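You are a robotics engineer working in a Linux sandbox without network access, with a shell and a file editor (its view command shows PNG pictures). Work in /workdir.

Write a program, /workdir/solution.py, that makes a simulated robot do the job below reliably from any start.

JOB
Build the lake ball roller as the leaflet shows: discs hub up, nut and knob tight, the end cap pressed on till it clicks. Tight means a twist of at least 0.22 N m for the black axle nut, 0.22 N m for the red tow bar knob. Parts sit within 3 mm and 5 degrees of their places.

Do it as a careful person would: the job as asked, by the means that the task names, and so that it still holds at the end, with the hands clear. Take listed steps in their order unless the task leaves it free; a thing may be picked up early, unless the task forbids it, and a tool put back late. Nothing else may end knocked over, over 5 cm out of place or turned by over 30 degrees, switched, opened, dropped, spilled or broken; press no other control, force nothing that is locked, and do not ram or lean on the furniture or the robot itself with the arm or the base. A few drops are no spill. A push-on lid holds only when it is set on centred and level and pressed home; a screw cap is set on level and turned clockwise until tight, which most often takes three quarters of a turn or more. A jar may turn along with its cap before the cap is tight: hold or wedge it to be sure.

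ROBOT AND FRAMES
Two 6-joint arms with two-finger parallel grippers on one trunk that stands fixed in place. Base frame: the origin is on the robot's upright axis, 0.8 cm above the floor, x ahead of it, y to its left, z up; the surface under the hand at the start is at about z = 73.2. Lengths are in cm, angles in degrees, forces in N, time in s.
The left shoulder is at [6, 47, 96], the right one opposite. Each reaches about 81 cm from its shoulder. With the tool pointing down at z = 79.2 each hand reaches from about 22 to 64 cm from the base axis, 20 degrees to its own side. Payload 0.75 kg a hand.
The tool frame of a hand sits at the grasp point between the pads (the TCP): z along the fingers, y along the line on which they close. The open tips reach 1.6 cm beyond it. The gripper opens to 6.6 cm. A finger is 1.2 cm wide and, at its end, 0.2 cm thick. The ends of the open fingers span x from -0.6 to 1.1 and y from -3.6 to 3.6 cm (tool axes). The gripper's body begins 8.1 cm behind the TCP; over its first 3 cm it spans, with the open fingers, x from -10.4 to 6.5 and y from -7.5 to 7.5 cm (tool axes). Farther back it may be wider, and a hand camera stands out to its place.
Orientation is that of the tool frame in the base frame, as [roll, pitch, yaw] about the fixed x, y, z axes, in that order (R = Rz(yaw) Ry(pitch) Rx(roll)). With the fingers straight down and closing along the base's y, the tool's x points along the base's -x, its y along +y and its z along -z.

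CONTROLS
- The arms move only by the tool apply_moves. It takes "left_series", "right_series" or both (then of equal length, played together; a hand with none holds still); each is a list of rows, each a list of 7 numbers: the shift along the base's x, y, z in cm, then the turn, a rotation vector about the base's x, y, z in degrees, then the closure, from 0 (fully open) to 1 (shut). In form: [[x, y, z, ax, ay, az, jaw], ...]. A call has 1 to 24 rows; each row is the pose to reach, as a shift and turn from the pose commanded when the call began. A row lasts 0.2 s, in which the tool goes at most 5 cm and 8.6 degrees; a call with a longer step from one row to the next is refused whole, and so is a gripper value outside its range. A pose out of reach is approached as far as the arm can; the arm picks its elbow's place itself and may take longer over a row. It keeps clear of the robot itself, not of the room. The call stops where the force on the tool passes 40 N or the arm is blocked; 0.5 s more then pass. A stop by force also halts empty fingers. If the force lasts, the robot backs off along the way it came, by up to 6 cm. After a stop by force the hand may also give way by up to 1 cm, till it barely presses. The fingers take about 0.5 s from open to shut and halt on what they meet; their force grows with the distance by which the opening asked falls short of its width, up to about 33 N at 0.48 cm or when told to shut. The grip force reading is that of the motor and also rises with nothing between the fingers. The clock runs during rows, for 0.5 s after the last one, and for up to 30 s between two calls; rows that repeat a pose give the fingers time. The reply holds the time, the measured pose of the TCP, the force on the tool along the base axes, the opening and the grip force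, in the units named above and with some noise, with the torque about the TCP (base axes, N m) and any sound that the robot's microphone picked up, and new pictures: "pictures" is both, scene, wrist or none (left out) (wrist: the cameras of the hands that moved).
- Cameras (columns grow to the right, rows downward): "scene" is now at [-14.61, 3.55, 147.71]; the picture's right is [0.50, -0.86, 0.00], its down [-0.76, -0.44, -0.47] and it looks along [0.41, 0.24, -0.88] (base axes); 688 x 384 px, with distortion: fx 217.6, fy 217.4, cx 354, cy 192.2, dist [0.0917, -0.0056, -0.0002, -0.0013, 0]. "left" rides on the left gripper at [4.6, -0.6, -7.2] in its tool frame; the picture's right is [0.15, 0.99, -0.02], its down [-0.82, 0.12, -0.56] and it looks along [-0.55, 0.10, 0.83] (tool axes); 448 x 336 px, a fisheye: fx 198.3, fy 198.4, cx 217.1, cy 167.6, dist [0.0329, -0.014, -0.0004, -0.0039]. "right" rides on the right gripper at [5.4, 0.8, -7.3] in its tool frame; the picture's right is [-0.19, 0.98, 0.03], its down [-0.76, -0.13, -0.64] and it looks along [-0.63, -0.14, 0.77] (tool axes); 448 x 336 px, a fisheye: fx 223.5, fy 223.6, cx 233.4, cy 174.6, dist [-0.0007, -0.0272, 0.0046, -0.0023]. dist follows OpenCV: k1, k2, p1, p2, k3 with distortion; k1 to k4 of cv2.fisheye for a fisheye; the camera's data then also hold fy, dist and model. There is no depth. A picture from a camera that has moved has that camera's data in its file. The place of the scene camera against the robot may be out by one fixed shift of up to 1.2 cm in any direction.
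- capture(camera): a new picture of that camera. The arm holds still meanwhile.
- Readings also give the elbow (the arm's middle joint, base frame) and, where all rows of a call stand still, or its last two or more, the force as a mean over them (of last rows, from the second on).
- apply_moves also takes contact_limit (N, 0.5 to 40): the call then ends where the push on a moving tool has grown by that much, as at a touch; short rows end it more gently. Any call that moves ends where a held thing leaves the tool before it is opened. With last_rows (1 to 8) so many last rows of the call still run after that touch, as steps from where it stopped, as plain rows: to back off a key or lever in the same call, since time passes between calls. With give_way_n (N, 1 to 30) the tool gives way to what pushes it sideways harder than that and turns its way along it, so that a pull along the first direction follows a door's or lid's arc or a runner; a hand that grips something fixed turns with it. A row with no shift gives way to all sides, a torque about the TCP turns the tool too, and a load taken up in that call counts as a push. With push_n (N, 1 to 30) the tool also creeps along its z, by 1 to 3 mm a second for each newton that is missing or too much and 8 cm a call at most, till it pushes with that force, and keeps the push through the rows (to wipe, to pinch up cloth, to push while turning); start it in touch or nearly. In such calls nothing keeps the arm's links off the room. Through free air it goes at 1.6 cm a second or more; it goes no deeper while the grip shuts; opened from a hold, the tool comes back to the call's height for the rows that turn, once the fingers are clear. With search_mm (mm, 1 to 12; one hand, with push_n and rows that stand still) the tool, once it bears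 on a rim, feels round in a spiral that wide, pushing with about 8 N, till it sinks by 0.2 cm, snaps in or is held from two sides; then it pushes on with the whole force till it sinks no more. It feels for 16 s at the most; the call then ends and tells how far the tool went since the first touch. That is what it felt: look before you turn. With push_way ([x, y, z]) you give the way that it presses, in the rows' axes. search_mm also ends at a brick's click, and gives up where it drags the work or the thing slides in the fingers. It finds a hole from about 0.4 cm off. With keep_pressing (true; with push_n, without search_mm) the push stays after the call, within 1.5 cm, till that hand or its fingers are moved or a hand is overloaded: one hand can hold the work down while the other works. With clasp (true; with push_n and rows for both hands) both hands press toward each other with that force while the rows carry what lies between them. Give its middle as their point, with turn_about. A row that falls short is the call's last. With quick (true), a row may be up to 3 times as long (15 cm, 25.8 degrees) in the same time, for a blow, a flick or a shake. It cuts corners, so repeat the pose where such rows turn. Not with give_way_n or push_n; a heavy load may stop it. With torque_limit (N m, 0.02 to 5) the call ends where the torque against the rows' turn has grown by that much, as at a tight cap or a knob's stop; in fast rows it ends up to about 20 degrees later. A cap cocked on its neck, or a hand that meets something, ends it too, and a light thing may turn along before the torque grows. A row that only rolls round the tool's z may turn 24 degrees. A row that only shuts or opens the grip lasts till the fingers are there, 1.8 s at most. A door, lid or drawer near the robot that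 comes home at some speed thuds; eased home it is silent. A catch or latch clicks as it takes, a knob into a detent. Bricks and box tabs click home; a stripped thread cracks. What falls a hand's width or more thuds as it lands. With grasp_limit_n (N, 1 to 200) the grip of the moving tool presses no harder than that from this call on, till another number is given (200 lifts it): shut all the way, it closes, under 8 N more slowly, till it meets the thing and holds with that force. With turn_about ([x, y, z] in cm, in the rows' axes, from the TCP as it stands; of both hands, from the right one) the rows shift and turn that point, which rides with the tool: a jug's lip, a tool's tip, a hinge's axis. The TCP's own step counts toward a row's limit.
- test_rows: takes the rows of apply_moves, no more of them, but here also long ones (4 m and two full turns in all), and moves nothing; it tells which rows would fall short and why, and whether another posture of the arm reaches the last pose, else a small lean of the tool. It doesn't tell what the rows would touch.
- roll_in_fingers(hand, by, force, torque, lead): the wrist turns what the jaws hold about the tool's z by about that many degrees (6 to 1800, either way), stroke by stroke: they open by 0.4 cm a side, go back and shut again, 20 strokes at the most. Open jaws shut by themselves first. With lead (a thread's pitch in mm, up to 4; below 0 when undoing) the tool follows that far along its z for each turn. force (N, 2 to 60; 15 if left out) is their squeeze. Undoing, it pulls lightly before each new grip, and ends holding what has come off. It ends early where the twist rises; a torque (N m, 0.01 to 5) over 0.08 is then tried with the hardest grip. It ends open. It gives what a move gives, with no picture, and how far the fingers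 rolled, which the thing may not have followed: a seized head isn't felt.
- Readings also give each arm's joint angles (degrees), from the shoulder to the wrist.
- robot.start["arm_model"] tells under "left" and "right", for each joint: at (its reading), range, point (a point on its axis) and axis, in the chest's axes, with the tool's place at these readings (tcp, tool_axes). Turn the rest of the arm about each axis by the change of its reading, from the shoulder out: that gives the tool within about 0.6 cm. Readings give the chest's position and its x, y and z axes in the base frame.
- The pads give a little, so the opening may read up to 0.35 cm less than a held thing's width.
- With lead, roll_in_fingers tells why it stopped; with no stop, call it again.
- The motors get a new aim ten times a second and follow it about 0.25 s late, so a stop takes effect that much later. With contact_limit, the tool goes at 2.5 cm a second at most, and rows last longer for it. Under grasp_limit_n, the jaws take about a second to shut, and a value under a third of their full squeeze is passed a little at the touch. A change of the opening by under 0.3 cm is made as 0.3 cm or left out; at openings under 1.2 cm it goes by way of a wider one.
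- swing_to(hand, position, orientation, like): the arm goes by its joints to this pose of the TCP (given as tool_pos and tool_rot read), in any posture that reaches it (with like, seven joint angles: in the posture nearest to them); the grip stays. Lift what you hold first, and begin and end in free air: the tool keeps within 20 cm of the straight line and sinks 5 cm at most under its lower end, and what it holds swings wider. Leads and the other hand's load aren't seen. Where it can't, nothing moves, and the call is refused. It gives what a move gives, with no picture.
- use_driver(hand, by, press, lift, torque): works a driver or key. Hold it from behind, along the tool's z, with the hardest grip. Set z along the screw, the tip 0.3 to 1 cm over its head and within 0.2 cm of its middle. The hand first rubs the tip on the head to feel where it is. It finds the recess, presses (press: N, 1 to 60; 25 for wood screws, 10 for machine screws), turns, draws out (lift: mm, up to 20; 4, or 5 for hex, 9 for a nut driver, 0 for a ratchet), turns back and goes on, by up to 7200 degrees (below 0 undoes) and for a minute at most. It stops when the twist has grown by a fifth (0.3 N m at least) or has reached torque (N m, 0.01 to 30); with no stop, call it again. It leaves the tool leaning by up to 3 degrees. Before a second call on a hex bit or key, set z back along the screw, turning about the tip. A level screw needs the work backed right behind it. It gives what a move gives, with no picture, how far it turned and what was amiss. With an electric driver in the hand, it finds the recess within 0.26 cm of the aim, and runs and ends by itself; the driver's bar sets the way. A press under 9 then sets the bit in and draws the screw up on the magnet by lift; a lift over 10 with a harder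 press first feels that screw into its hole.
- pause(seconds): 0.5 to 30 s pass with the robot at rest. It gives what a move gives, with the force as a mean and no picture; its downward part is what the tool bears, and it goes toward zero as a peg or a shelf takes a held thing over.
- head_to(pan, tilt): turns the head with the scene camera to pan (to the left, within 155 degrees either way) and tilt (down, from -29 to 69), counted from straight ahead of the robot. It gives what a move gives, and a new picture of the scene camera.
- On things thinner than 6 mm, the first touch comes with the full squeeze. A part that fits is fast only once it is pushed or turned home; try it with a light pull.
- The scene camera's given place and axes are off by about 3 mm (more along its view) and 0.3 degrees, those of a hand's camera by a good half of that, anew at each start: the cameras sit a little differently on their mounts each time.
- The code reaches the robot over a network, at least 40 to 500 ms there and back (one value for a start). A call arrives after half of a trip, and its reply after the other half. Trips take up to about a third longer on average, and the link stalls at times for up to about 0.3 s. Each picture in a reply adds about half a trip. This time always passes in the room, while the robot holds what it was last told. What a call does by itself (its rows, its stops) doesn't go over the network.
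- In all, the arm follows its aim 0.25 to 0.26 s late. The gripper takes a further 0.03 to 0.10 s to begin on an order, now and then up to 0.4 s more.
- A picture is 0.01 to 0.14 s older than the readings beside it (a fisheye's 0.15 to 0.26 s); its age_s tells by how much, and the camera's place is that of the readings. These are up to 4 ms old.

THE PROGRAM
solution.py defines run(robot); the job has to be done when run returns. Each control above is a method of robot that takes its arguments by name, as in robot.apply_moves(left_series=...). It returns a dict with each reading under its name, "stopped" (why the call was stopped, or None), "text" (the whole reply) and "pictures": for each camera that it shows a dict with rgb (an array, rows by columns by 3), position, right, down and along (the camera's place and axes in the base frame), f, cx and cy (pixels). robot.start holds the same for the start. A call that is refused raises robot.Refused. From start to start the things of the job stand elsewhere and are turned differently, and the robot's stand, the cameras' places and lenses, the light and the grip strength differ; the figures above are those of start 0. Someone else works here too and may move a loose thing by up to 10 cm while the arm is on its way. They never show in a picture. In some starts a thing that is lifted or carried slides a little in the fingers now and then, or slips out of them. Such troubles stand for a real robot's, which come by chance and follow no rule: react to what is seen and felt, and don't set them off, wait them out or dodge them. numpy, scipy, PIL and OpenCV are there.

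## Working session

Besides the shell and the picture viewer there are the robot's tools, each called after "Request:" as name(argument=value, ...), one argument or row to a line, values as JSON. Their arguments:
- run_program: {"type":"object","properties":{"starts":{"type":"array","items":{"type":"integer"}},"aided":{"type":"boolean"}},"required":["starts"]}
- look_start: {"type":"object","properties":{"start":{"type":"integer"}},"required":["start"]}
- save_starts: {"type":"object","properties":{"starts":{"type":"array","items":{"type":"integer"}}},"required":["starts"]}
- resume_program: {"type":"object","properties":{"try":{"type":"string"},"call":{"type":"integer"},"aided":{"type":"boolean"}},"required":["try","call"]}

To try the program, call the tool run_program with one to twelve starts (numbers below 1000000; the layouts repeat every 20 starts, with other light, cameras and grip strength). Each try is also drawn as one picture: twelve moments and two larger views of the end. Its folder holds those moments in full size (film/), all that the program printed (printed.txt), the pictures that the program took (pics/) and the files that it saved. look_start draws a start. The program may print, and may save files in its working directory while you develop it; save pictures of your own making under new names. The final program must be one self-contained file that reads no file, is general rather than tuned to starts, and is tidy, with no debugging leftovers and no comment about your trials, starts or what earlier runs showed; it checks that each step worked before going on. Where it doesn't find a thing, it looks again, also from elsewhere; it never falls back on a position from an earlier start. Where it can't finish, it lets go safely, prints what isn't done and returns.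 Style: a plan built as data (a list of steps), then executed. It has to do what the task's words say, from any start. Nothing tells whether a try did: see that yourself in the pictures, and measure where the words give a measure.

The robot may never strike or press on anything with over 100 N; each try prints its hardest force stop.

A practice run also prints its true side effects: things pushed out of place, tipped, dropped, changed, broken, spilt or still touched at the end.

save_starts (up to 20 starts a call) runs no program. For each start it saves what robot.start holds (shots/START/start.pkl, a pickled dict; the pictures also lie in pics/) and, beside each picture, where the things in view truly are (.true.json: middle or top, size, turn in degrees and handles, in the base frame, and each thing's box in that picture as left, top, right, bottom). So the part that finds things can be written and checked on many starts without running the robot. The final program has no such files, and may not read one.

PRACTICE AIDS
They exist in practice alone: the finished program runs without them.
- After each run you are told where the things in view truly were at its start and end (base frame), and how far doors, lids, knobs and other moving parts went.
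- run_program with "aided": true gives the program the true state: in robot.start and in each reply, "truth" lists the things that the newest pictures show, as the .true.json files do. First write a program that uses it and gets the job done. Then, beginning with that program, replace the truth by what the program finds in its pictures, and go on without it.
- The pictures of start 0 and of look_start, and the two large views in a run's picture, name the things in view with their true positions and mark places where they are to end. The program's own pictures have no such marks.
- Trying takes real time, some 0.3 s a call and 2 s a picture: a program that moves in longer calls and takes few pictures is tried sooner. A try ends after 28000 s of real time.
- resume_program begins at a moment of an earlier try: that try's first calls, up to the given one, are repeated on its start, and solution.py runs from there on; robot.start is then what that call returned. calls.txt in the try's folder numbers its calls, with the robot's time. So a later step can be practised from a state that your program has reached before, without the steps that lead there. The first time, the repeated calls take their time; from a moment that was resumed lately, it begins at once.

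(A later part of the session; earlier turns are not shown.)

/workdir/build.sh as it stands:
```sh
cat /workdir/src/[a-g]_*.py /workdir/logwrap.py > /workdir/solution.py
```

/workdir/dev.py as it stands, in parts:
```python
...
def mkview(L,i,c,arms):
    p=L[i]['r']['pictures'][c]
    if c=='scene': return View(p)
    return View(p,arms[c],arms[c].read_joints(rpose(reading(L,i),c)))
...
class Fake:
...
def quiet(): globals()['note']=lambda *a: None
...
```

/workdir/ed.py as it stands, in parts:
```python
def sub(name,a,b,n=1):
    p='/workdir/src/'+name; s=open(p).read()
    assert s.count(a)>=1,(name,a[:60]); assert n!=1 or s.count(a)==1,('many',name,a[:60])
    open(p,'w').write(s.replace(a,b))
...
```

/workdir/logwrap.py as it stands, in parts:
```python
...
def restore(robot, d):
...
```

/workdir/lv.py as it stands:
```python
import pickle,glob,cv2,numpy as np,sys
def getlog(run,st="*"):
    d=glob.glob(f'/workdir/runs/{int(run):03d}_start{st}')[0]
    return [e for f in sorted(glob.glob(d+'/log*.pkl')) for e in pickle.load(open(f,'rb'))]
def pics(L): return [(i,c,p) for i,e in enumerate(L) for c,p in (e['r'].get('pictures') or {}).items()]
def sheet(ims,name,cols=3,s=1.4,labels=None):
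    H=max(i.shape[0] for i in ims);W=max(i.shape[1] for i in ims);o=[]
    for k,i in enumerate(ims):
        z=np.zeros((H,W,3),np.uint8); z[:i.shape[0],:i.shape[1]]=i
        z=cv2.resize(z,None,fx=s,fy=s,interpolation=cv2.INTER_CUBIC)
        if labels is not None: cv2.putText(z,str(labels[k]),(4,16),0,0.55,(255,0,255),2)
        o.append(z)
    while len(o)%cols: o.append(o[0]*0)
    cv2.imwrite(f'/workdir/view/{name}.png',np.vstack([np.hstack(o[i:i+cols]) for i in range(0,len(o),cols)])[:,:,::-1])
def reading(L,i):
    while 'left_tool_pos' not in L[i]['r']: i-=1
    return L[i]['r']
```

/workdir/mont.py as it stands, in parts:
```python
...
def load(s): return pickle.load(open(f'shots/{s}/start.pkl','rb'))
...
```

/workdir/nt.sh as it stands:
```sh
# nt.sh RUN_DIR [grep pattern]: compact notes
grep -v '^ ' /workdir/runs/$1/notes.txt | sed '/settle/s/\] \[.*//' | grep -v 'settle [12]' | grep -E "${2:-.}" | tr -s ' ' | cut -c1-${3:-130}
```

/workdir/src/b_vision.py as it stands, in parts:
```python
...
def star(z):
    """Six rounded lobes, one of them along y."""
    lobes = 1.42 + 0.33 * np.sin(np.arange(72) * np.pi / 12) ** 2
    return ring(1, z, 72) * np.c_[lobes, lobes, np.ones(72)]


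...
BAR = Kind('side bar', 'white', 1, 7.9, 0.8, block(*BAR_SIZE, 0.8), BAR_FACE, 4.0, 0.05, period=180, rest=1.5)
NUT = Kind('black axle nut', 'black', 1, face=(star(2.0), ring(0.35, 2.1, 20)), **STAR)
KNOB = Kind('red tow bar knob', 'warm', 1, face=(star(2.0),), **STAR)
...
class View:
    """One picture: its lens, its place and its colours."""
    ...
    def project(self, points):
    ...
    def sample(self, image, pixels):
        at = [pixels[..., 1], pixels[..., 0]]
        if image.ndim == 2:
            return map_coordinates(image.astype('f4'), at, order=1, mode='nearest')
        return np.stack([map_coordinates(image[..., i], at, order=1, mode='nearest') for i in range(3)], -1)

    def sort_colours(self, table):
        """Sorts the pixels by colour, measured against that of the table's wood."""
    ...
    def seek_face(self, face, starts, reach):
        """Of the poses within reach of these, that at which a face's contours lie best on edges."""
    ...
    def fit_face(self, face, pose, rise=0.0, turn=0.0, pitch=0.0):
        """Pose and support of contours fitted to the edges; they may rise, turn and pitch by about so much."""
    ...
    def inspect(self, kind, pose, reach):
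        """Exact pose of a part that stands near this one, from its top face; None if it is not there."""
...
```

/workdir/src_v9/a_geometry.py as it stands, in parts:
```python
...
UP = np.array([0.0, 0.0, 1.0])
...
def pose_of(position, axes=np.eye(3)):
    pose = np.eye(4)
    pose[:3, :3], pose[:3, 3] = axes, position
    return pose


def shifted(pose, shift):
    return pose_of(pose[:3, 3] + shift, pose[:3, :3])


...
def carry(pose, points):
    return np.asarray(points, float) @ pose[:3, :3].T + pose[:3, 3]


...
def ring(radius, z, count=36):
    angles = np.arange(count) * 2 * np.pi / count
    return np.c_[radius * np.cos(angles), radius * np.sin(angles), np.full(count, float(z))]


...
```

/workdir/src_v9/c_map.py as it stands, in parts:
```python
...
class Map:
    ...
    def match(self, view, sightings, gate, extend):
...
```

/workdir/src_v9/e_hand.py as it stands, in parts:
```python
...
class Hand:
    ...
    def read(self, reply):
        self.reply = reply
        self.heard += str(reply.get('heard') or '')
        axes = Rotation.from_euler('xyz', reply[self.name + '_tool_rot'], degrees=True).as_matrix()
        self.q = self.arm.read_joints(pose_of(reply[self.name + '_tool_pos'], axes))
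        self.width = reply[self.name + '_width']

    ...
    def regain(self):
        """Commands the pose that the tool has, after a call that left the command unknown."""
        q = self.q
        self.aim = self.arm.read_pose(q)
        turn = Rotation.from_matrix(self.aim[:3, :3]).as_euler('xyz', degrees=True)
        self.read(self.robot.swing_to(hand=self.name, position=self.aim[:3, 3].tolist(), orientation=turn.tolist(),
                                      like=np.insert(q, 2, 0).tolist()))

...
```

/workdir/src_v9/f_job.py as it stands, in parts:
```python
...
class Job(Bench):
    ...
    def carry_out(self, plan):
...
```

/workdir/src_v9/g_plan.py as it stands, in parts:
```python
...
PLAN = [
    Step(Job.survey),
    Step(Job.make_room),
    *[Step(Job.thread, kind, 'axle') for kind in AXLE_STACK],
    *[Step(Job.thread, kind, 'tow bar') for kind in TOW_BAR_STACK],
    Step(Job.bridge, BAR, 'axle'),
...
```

View /workdir/view/nut1019.png

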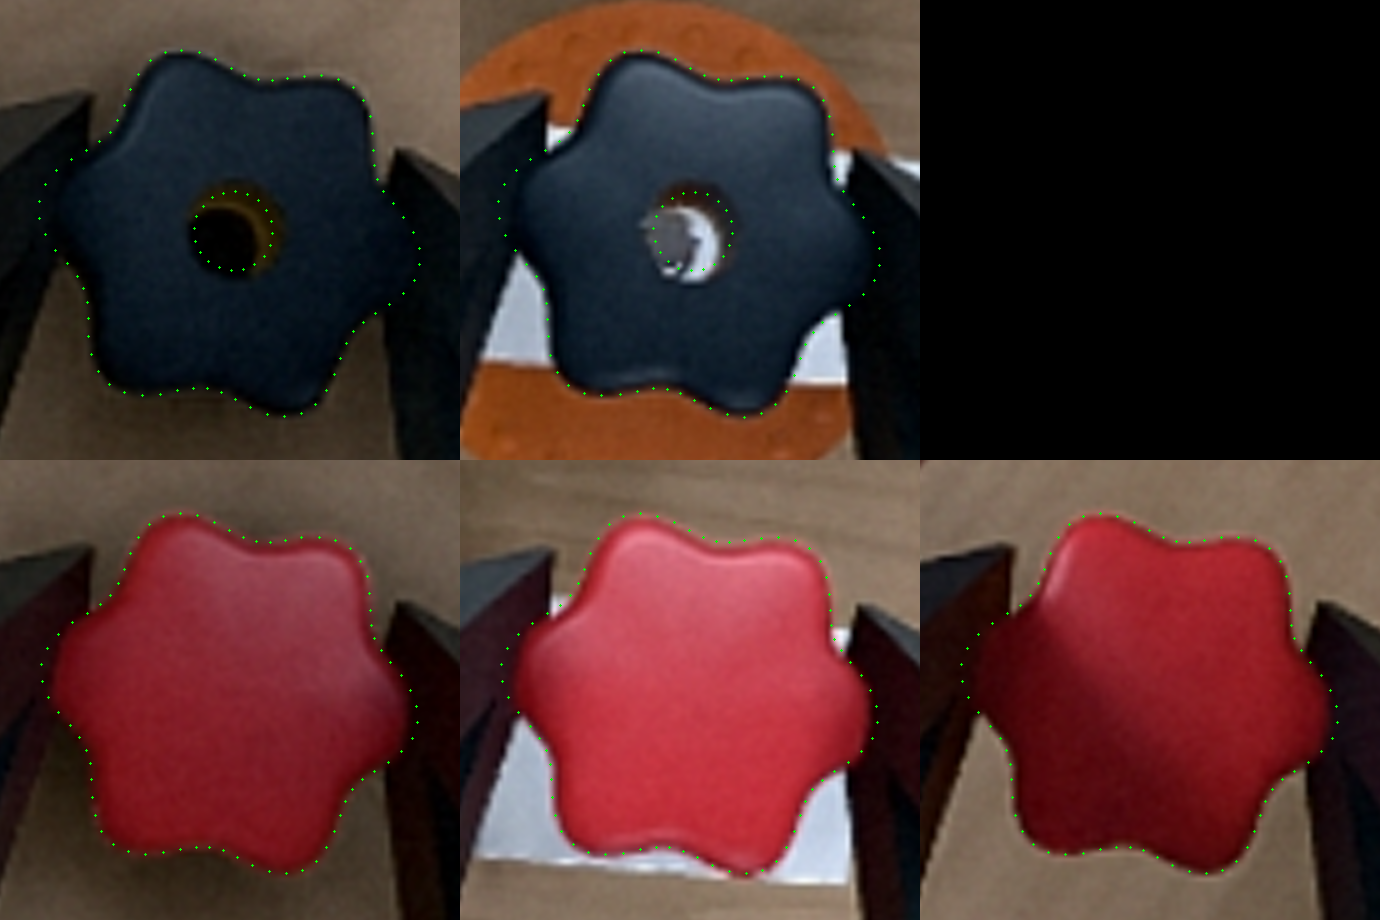

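```bash
cd /workdir && cat > t_star.py <<'E'
from dev import *
quiet()
out=[]
for d in sorted(glob.glob('runs/048_*')+glob.glob('runs/039_*')):
    run,s=int(d[5:8]),int(d.split('start')[1]); N=open(d+'/notes.txt').read().splitlines(); L=None
    for i,l in enumerate(N):
        if '===== screw' in l: st=int(l.split()[0])
        m=re.match(r'(\d+) inspect (black axle nut|red tow bar knob) \[\s*(\S+)\s+(\S+)\s+([\d.]+)\s*\] ([\d.]+)',l)
        if m and ' grip ' in N[i-1] and ' approach ' in N[i+1] and ' regard ' in N[i+2]:
            if not glob.glob(d+'/log00.pkl'): continue
            L=L or getlog(run,s)
            job=restore(Fake(L[0]['r']),pickle.load(open(f'{d}/state_{st:03d}.pkl','rb')))
            vs=[mkview(L,c,'left',{'left':job.left.arm}) for c in (int(m[1]),int(N[i+2].split()[0]))]
            out.append((d,m[2],(float(m[3]),float(m[4]),job.map.table),[(L[c]['r']['pictures']['left'],v.pose,v.tool) for c,v in zip((int(m[1]),int(N[i+2].split()[0])),vs)]))
pickle.dump(out,open('star.pkl','wb')); print(len(out))
E
OMP_NUM_THREADS=1 python3 t_star.py
cat > t_star2.py <<'E'
from dev import *
quiet()
out=pickle.load(open('star.pkl','rb'))
R={'black axle nut':[], 'red tow bar knob':[]}; H=[]
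for d,name,at,ps in out:
    kind=NUT if 'nut' in name else KNOB
    v=View(ps[0][0]); v.pose=ps[0][1]; v.sort_colours(at[2])
    p=v.inspect(kind,pose_of(at),0.9)
    # slide along the line of sight to the table's height
    top=carry(p,2*UP); ray=top-v.eye; p=shifted(p,ray*((at[2]+0.04-p[2,3])/ray[2]))
    w=View(ps[1][0]); w.pose=ps[1][1]; w.sort_colours(at[2]); p2=ps[1][2]@np.linalg.inv(ps[0][2])@p
    for vv,pp in ((v,p),(w,p2)):
        rs=np.arange(1.2,1.95,.01); pts=ring(1,0,72)[:,None]*rs[None,:,None]+[0,0,2.0]
        val=vv.sample(vv.image,vv.project(carry(pp,pts.reshape(-1,3)).reshape(72,-1,3)))
        j=np.linalg.norm(val[:,6:]-val[:,:-6],axis=2); R[name].append(rs[3:-3][j.argmax(1)])
        if kind is NUT:
            rs=np.arange(.2,.7,.01); pts=ring(1,0,20)[:,None]*rs[None,:,None]+[0,0,2.1]
            val=vv.sample(vv.image,vv.project(carry(pp,pts.reshape(-1,3)).reshape(20,-1,3)))
            j=np.linalg.norm(val[:,6:]-val[:,:-6],axis=2); H.append(rs[3:-3][j.argmax(1)])
print(np.hypot(*star(2)[:12,:2].T))
for k,r in R.items():
    r=np.array(r); print(k); print(np.median(r,0).reshape(6,12)); print(np.median(r[::2].reshape(-1,12),0),np.median(r[1::2].reshape(-1,12),0))
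print(np.median(H[::2],0)); print(np.median(H[1::2],0))
E
OMP_NUM_THREADS=1 python3 t_star2.py
```

```text
44
[1.42 1.44 1.5  1.58 1.67 1.73 1.75 1.73 1.67 1.58 1.5  1.44]
black axle nut
[[1.4  1.42 1.48 1.56 1.64 1.7  1.72 1.7  1.63 1.55 1.47 1.41]
 [1.39 1.41 1.47 1.54 1.64 1.69 1.71 1.69 1.63 1.55 1.48 1.42]
 [1.39 1.41 1.47 1.55 1.63 1.67 1.7  1.67 1.61 1.54 1.47 1.42]
 [1.4  1.42 1.48 1.57 1.63 1.69 1.72 1.69 1.63 1.54 1.46 1.41]
 [1.39 1.41 1.47 1.56 1.62 1.68 1.71 1.69 1.63 1.55 1.48 1.42]
 [1.4  1.41 1.47 1.56 1.63 1.68 1.71 1.68 1.63 1.55 1.49 1.43]]
[1.39 1.41 1.47 1.56 1.63 1.69 1.72 1.69 1.63 1.55 1.48 1.42] [1.4  1.41 1.48 1.56 1.63 1.68 1.71 1.68 1.63 1.54 1.47 1.42]
red tow bar knob
[[1.4  1.43 1.48 1.56 1.63 1.69 1.71 1.69 1.64 1.56 1.48 1.43]
 [1.41 1.43 1.48 1.56 1.63 1.7  1.72 1.69 1.63 1.56 1.49 1.43]
 [1.41 1.43 1.49 1.57 1.63 1.68 1.69 1.67 1.62 1.57 1.49 1.44]
 [1.41 1.44 1.49 1.57 1.64 1.7  1.73 1.7  1.64 1.55 1.48 1.44]
 [1.42 1.44 1.5  1.57 1.65 1.69 1.71 1.69 1.64 1.55 1.48 1.43]
 [1.42 1.46 1.49 1.56 1.62 1.68 1.68 1.66 1.61 1.55 1.48 1.42]]
[1.42 1.43 1.49 1.56 1.63 1.69 1.71 1.69 1.63 1.56 1.48 1.43] [1.41 1.44 1.5  1.57 1.63 1.69 1.7  1.68 1.63 1.56 1.48 1.43]
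[0.41 0.41 0.4  0.41 0.42 0.44 0.41 0.45 0.45 0.43 0.43 0.42 0.42 0.4  0.4  0.4  0.4  0.4  0.4  0.4 ]
[0.41 0.35 0.35 0.32 0.23 0.26 0.23 0.23 0.23 0.26 0.29 0.24 0.29 0.31 0.24 0.25 0.38 0.4  0.42 0.41]
```

```bash
cd /workdir && cat > t_star3.py <<'E'
from dev import *
quiet()
out=pickle.load(open('star.pkl','rb'))
def st(a,b,z):
    l=a+b*np.sin(np.arange(72)*np.pi/12)**2; return ring(1,z,72)*np.c_[l,l,np.ones(72)]
V=[]
for d,name,at,ps in out:
    v=View(ps[0][0]); v.pose=ps[0][1]; v.sort_colours(at[2]); w=View(ps[1][0]); w.pose=ps[1][1]; w.sort_colours(at[2]); V.append((v,w))
for a,b,h in ((1.42,.33,.35),(1.40,.31,.41),(1.39,.31,.41)):
    Z=[]
    for (d,name,at,ps),(v,w) in zip(out,V):
        kind=replace(NUT,face=(st(a,b,2),ring(h,2.1,20))) if 'nut' in name else replace(KNOB,face=(st(a,b,2),))
        p=v.inspect(kind,pose_of(at),0.9); p2=ps[1][2]@np.linalg.inv(ps[0][2])@p
        q=w.seek_face(kind.face,[p2@pose_of(r*UP) for r in np.arange(0,-1.4,-.4)],.6); q,s=w.fit_face(kind.face,q,.5,3)
        Z.append((p[2,3]-at[2],*(np.linalg.inv(p2)@q)[:3,3],s,v.fit_face(kind.face,p,.1,3)[1]))
    print(a,b,h); print(np.percentile(Z,[0,10,50,90,100],axis=0).T)
E
OMP_NUM_THREADS=1 python3 t_star3.py
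```

```text
1.42 0.33 0.35
[[-0.15 -0.13 -0.08 -0.03  0.04]
 [-0.06 -0.03 -0.    0.04  0.06]
 [-0.07 -0.04  0.    0.03  0.05]
 [-0.36 -0.22 -0.06  0.01  0.04]
 [ 0.64  0.68  0.76  0.91  0.93]
 [ 0.63  0.66  0.73  0.89  0.93]]
1.4 0.31 0.41
[[-0.02 -0.01  0.04  0.08  0.12]
 [-0.07 -0.03  0.    0.04  0.09]
 [-0.06 -0.04  0.    0.04  0.05]
 [-0.3  -0.07 -0.    0.06  0.09]
 [ 0.74  0.79  0.85  0.91  0.94]
 [ 0.75  0.78  0.85  0.89  0.94]]
1.39 0.31 0.41
[[-0.01  0.03  0.08  0.12  0.16]
 [-0.07 -0.03  0.01  0.04  0.11]
 [-0.06 -0.04  0.    0.04  0.05]
 [-0.29 -0.05  0.01  0.08  0.15]
 [ 0.75  0.8   0.85  0.9   0.94]
 [ 0.76  0.79  0.85  0.89  0.94]]
```

```bash
cd /workdir && cat > tmp_b.py <<'E'
from ed import sub
sub('b_vision.py','lobes = 1.42 + 0.33 *','lobes = 1.4 + 0.31 *')
sub('b_vision.py','ring(0.35, 2.1, 20)','ring(0.41, 2.1, 20)')
E
python3 tmp_b.py; cat t_surv.py | head -40; OMP_NUM_THREADS=1 timeout 560 python3 t_surv.py | tail -25; sh build.sh; python3 lint.py
```

```text
# offline survey on all logged starts: weakest credit of each kind, best false credit
from dev import *
import dev,os
from multiprocessing import Pool
quiet()
X=pickle.load(open('extra.pkl','rb'))
def one(a):
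    d,s,call=a
    L=pickle.load(open(d+'/log00.pkl','rb')); arms=mkarms(); M=Map(list(arms.values()))
    for i,c,p in pics(L):
        if 0<i<=call: M.add(mkview(L,i,c,arms),KINDS,[])
    T=[(t['name'].replace(' rope',''),np.array(t['centre'][:2])) for t in json.load(open(f'shots/{1000+s%20}/pics/000_scene.true.json'))['things']]+[(n,p) for n,p,y in X[s%20]]
    row=[];bad=[]
    for k in KINDS:
        ok=[t for t in M.present(k) if any(n==k.name and gap(p,t.place)<1.5 for n,p in T)]
        row.append(ok[k.count-1].credit if len(ok)>=k.count else 0)
        bad+=[(k.name,round(float(t.credit),1),*np.round(t.place).astype(int).tolist()) for t in M.present(k) if t not in ok[:k.count] and t.credit>0.75]
    return s,row,bad
if __name__=='__main__':
    jobs={}
    for d in sorted(glob.glob('runs/0*_start*')):
        run=int(d[5:8]); s=int(d.split('start')[1]); st=sorted(glob.glob(d+'/state_*'))
        if run<33 or len(st)<2 or not os.path.exists(d+'/log00.pkl') or not st[0].endswith('000.pkl') or int(st[1][-7:-4])>40: continue
        jobs[s]=(d,s,int(st[1][-7:-4]))
    cv2.setNumThreads(1)
    with Pool(2) as p: R=p.map(one,list(jobs.values()))
    C=np.array([r[1] for r in R]); S=np.array([r[0] for r in R])
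    for i,k in enumerate(KINDS): print(k.name,'mean %.1f'%C[:,i].mean(),[(int(S[j]),round(float(C[j,i]),1)) for j in np.argsort(C[:,i])[:5]])
    print([(r[0],r[2]) for r in R if r[2]])
orange disc mean 5.7 [(1001, 3.4), (135, 3.6), (116, 3.9), (141, 4.0), (127, 4.0)]
green disc mean 5.6 [(135, 2.7), (133, 3.4), (124, 3.9), (140, 4.0), (1077, 4.0)]
white bush mean 7.2 [(139, 4.5), (125, 5.1), (1019, 5.1), (119, 5.5), (143, 5.9)]
black spacer mean 5.6 [(126, 3.6), (1094, 3.6), (143, 3.7), (144, 4.3), (1118, 4.4)]
yellow bobbin mean 6.9 [(130, 2.0), (1090, 2.7), (143, 3.9), (145, 4.9), (131, 5.1)]
grey sleeve mean 3.6 [(1001, 1.2), (145, 1.6), (1090, 1.8), (112, 1.9), (1025, 1.9)]
side bar mean 7.0 [(1077, 4.4), (1001, 4.8), (117, 5.1), (137, 5.2), (135, 5.2)]
black axle nut mean 7.0 [(112, 4.2), (125, 4.5), (113, 4.8), (1025, 4.9), (145, 5.3)]
red tow bar knob mean 8.0 [(1090, 2.5), (142, 5.5), (1001, 5.6), (130, 5.7), (141, 6.0)]
blue end cap mean 5.0 [(1077, 2.8), (1064, 2.8), (128, 3.1), (1001, 3.1), (1090, 3.1)]
clamp mean 5.1 [(1077, 3.5), (140, 3.9), (1024, 3.9), (1064, 4.2), (124, 4.2)]
[(118, [('grey sleeve', 0.9, 60, 31)])]
never used {'_', '__str__', '__lt__', 'restore', '__getattr__', 'tr'}
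undefined {'trouble'}
adjust long 47
follow unused {'learnt'}
```

```bash
cd /workdir && cat mkres.py; cat logwrap.py; cat exp_slip.py | head -30
```

```text
# usage: mkres.py RUN START CALL [done] [extra.py]  -> solution.py that resumes from that checkpoint
import sys,base64,glob,zlib
run,st,call=map(int,sys.argv[1:4]); done=sys.argv[4] if len(sys.argv)>4 else '-'
src=''.join(open(f).read() for f in sorted(glob.glob('/workdir/src/[a-g]_*.py')))
b=base64.b64encode(zlib.compress(open(f'/workdir/runs/{run:03d}_start{st}/state_{call:03d}.pkl','rb').read())).decode()
src+=f'''
def after(job): job.carry_out(PLAN)
{open(sys.argv[5]).read() if len(sys.argv)>5 else ''}
def run(robot):
    import base64, zlib
    job = restore(robot, _pk.loads(zlib.decompress(base64.b64decode('{b}'))))
    {'pass' if done=='-' else 'job.done = '+done}
    after(job)
'''
open('/workdir/solution.py','w').write(src+open('/workdir/logwrap.py').read())

# ---- DEV ONLY ----
import pickle as _pk, traceback as _tb
LOG = []
class _Spy:
    def __init__(s, robot):
        s._r = robot; s.start = robot.start; s.Refused = robot.Refused; s.tag = ''
        LOG.append(dict(name='start', k={}, r=robot.start, tag=''))
    def __getattr__(s, name):
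        f = getattr(s._r, name)
        def g(**k):
            r = f(**k); LOG.append(dict(name=name, k=k, r=r, tag=s.tag)); return r
        return g
NOTES = []
def note(*a):
    NOTES.append((len(LOG) - 1, ' '.join(np.array2string(x, precision=2, suppress_small=True) if isinstance(x, np.ndarray) else ('%.2f' % x if isinstance(x, float) else str(x)) for x in a)))
_run = run
def run(robot):
    try: _run(_Spy(robot))
    except Exception: note(_tb.format_exc()); print(_tb.format_exc()[-300:])
    finally:
        [_pk.dump(LOG[i:i + 120], open('log%02d.pkl' % (i // 120), 'wb')) for i in range(0, len(LOG), 120)]; open('notes.txt', 'w').write('\n'.join('%d %s' % n for n in NOTES) + '\n')
def _flat(job):
    M = job.map; ix = {t: i for i, t in enumerate(M.things)}
    views = [dict({k: v for k, v in w.__dict__.items() if k not in ('rgb','image','colours','wood','dark','tone','last','arm','sightings')}, arm=w.arm and w.arm.name, sightings=[[ix[t], *r] for t, *r in w.sightings]) for w in M.views]
    return dict(views=views, things=[dict(t.__dict__, kind=t.kind.name + (str(t.kind.tilt) if t.kind.tilt else '')) for t in M.things], map={k: v for k, v in M.__dict__.items() if k not in ('arms','views','things')},
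        hands={h.name: dict({k: v for k, v in h.__dict__.items() if k not in ('robot','arm','reply','lost')}, error=h.arm.error, load=h.load and dict(h.load.__dict__, kind=h.load.kind.name)) for h in (job.left, job.right)},
        rods={n: dict(r.__dict__, stack=[(k.name, l) for k, l in r.stack]) for n, r in job.rods.items()},
        job={k: v for k, v in job.__dict__.items() if k not in ('robot','left','right','map','rods','placed','awkward')})
def checkpoint(job, tag):
    job.robot.tag = tag; note('=====', tag)
    try: _pk.dump(_flat(job), open('state_%03d.pkl' % (len(LOG) - 1), 'wb'))
    except Exception as e: note('no checkpoint', e)
def restore(robot, d):
    K = {k.name + (str(k.tilt) if k.tilt else ''): k for k in KINDS + FALLEN}; g = Hand.regain; Hand.regain = lambda s: None; job = Job(robot); Hand.regain = g; M = job.map
    for h in (job.left, job.right):
        x = dict(d['hands'][h.name]); h.arm.error = x.pop('error'); h.__dict__.update(x); h.load = x.get('load') and Load(**dict(x['load'], kind=K[x['load']['kind']]))
    M.__dict__.update(d['map']); M.things = [Thing(**dict(t, kind=K[t['kind']])) for t in d['things']]; job.__dict__.update(d['job'])
    for x in d['views']:
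        w = View.__new__(View); w.__dict__.update(x, arm=x['arm'] and getattr(job, x['arm']).arm, sightings=[[M.things[i], *r] for i, *r in x['sightings']]); M.views.append(w)
    for n, r in d['rods'].items(): r.pop('level', 0); job.rods[n].__dict__.update(r, stack=[(K[k], l) for k, l in r['stack']])
    return job
def tr(hand, name):
    t = [t for t in hand.reply.get('truth', []) if name in t['name']]
    return t and (t[0]['centre'], t[0]['yaw'], t[0]['tilt'], {k: v for k, v in t[0].items() if k not in ('name', 'centre', 'yaw', 'tilt', 'size', 'foot_top_z')} or '')
def extra(hand): return [l for l in hand.reply['text'].split('\n') if not l.startswith(('left_', 'right_', 'chest', 'head', 'time', 'left joints'))]
def ft(hand): return np.r_[hand.reply['left_force'], hand.reply['left_moment']]

class X(Job):
    dropped = []
    def pick(self, grasp):
        super().pick(grasp)
        hand = grasp.hand
        if hand.load and hand.load.kind.name not in self.dropped and hand.load.kind.radius != 5.5:
            kind = hand.load.kind
            self.dropped.append(kind.name)
            rng = np.random.default_rng(int(abs(self.map.table) * 1e6))
            turn = rng.uniform(0, 15 if kind is BAR else 40)
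            hand.slide(shifted(turned(hand.pose, hand.pose[:3, 1] * -turn, hand.pose[:3, 3]), -1 * UP))
            note('DROP', kind.name, turn)
            hand.grip(opening(kind)); hand.grip(0)
    def attempt(self, step):
        r = super().attempt(step)
        if r and step.kind in (KNOB, NUT):
            print('FAILED', step); super().attempt(Step(Job.free_hands)); return None
        return r
def run(robot): X(robot).carry_out(PLAN)
```

```bash
cd /workdir && cat > exp_one.py <<'E'
def after(job):
    job.left.load=None; job.left.jaw=0; job.left.way_out=None; job.left.read(job.robot.start); job.left.regain()
    job.carry_out(PLAN[:job.done+5])
E
python3 mkres.py 48 1064 111 - exp_one.py
```

```text
(no output)
```

Request:
resume_program(
  try="048_start1064",
  call=122,
  aided=true,
)

```text
start 1064: the program ran to its end; ended at 754 s after 130 calls; force stops 0; side effects: none; picture: runs/049_start1064/film.png
truly, at the start (base frame, cm): white bush middle [41.8, -27.6, 74.9], turned -149.0 degrees; orange disc middle [51.3, 67.9, 75.1], turned 13.0 degrees; black spacer middle [55.0, -12.7, 75.6], turned 82.0 degrees; green disc middle [69.2, 61.6, 75.1], turned -103.0 degrees; black spacer middle [51.5, 31.5, 75.6], turned -93.0 degrees; green disc middle [54.8, 41.6, 75.1], turned 171.0 degrees; black spacer middle [57.6, 2.4, 75.6], turned -9.0 degrees; green disc middle [71.0, -17.4, 75.1], turned -55.0 degrees; black spacer middle [39.4, 9.8, 75.6], turned 118.0 degrees; orange disc middle [70.7, 37.5, 75.1], turned 159.0 degrees; white bush middle [51.3, 14.0, 74.9], turned 14.0 degrees; grey sleeve middle [48.9, -2.7, 80.1], turned 160.0 degrees; yellow rope bobbin middle [40.3, -7.4, 75.5], turned 136.0 degrees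; grey sleeve middle [46.6, -10.1, 80.1], turned -47.0 degrees; side bar middle [44.5, 26.3, 76.3], turned 82.0 degrees; black axle nut middle [51.8, -32.4, 75.3], turned -162.0 degrees
truly, at the end (base frame, cm): white bush middle [41.8, -27.6, 74.9], turned -149.0 degrees; orange disc middle [60.6, 24.0, 77.1], turned -82.0 degrees; black spacer middle [60.7, 24.0, 92.3], turned -13.0 degrees; green disc middle [60.5, 24.0, 81.4], turned -157.0 degrees; black spacer middle [60.6, 24.0, 83.6], turned 38.0 degrees; green disc middle [60.6, 24.0, 85.8], turned 160.0 degrees; black spacer middle [60.6, 24.1, 87.9], turned 51.0 degrees; green disc middle [60.7, 24.0, 90.1], turned -75.0 degrees; orange disc middle [60.7, 23.9, 94.4], turned -144.0 degrees; grey sleeve middle [48.9, -2.7, 80.1], turned 160.0 degrees; yellow rope bobbin middle [40.3, -7.4, 75.5], turned 136.0 degrees; grey sleeve middle [46.6, -10.1, 80.1], turned -47.0 degrees; side bar middle [44.5, 26.3, 76.3], turned 82.0 degrees; black axle nut middle [51.8, -32.4, 75.3], turned -162.0 degrees; red tow bar knob middle [41.6, -18.1, 75.3], turned 41.0 degrees; blue end cap middle [36.1, -10.7, 75.1], turned 31.0 degrees
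The roller is built.
```

```bash
cd /workdir && sh nt.sh 049_start1064 "pick|PROP|put|TROUBLE|=====|grip|green" 150 | head -50; sh build.sh
```

```text
1 ===== thread green disc (axle)
1 pick left green disc [54.01 41.69] [ 19.63 240. 35. 5.49 0. 0. 0. ]
3 inspect green disc [53.96 40.64 74.18] 0.30
3 pick left green disc [55.27 35.79] [ 23.23 294. 35. 1.92 0. 0. 0. ]
4 inspect green disc [54.66 35.83 74.24] 0.89
6 grip 2.94
6 inspect green disc [54.42 35.94 74.21] 0.44
6 inspect green disc [54.49 35.88 74.76] 0.82
7 PROPPED 0.59
9 put [46.5 45.5 74.22] [46.52 45.63 74.23] [ 20.39 273.88 5.48]
11 pick left green disc [46.52 45.63] [ 6.89 273.6 35. 5.49 0. 0. 0. ]
12 inspect green disc [46.62 45.52 74.18] 1.00
14 grip 2.88
14 inspect green disc [46.58 45.49 74.22] 0.89
27 shows green disc 0.92 1.00
27 ===== thread black spacer (axle)
27 pick left black spacer [56.91 2.54] [ 90.01 312. 35. 1.25 0. 0. 0. ]
32 grip 2.26
46 ===== thread green disc (axle)
49 pick right green disc [ 70.31 -17.19] [213.52 402. 40. 4.72 0. 0. 0. ]
51 inspect green disc [ 70.27 -17.2 74.13] 1.00
54 grip 3.04
54 inspect green disc [ 70.14 -17.49 74.14] 0.90
59 put [40.5 9.5 74.17] [40.44 9.52 74.26] [188.12 24.61 4.3 ]
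63 pick left green disc [40.44 9.52] [ 30.98 366.49 35. 3.93 0. 0. 0. ]
65 inspect green disc [40.57 9.35 74.18] 1.00
67 grip 2.94
67 inspect green disc [40.57 9.03 74.21] 0.89
78 shows green disc 0.86 1.00
78 ===== thread black spacer (axle)
81 pick right black spacer [ 54.32 -12.65] [156.95 96. 35. 2.95 0. 0. 0. ]
85 grip 2.20
93 put [39. 3.5 74.13] [39.36 3.79 74.38] [185.62 1.18 2.59]
97 pick left black spacer [39.36 3.79] [32.15 0.72 35. 2.99 0. 0. 0. ]
102 grip 2.11
112 ===== thread orange disc (axle)
112 pick left orange disc [70.01 37.64] [ 24.6 312. 35. 3.89 0. 0. 0. ]
118 grip 2.88
130 ===== end
```

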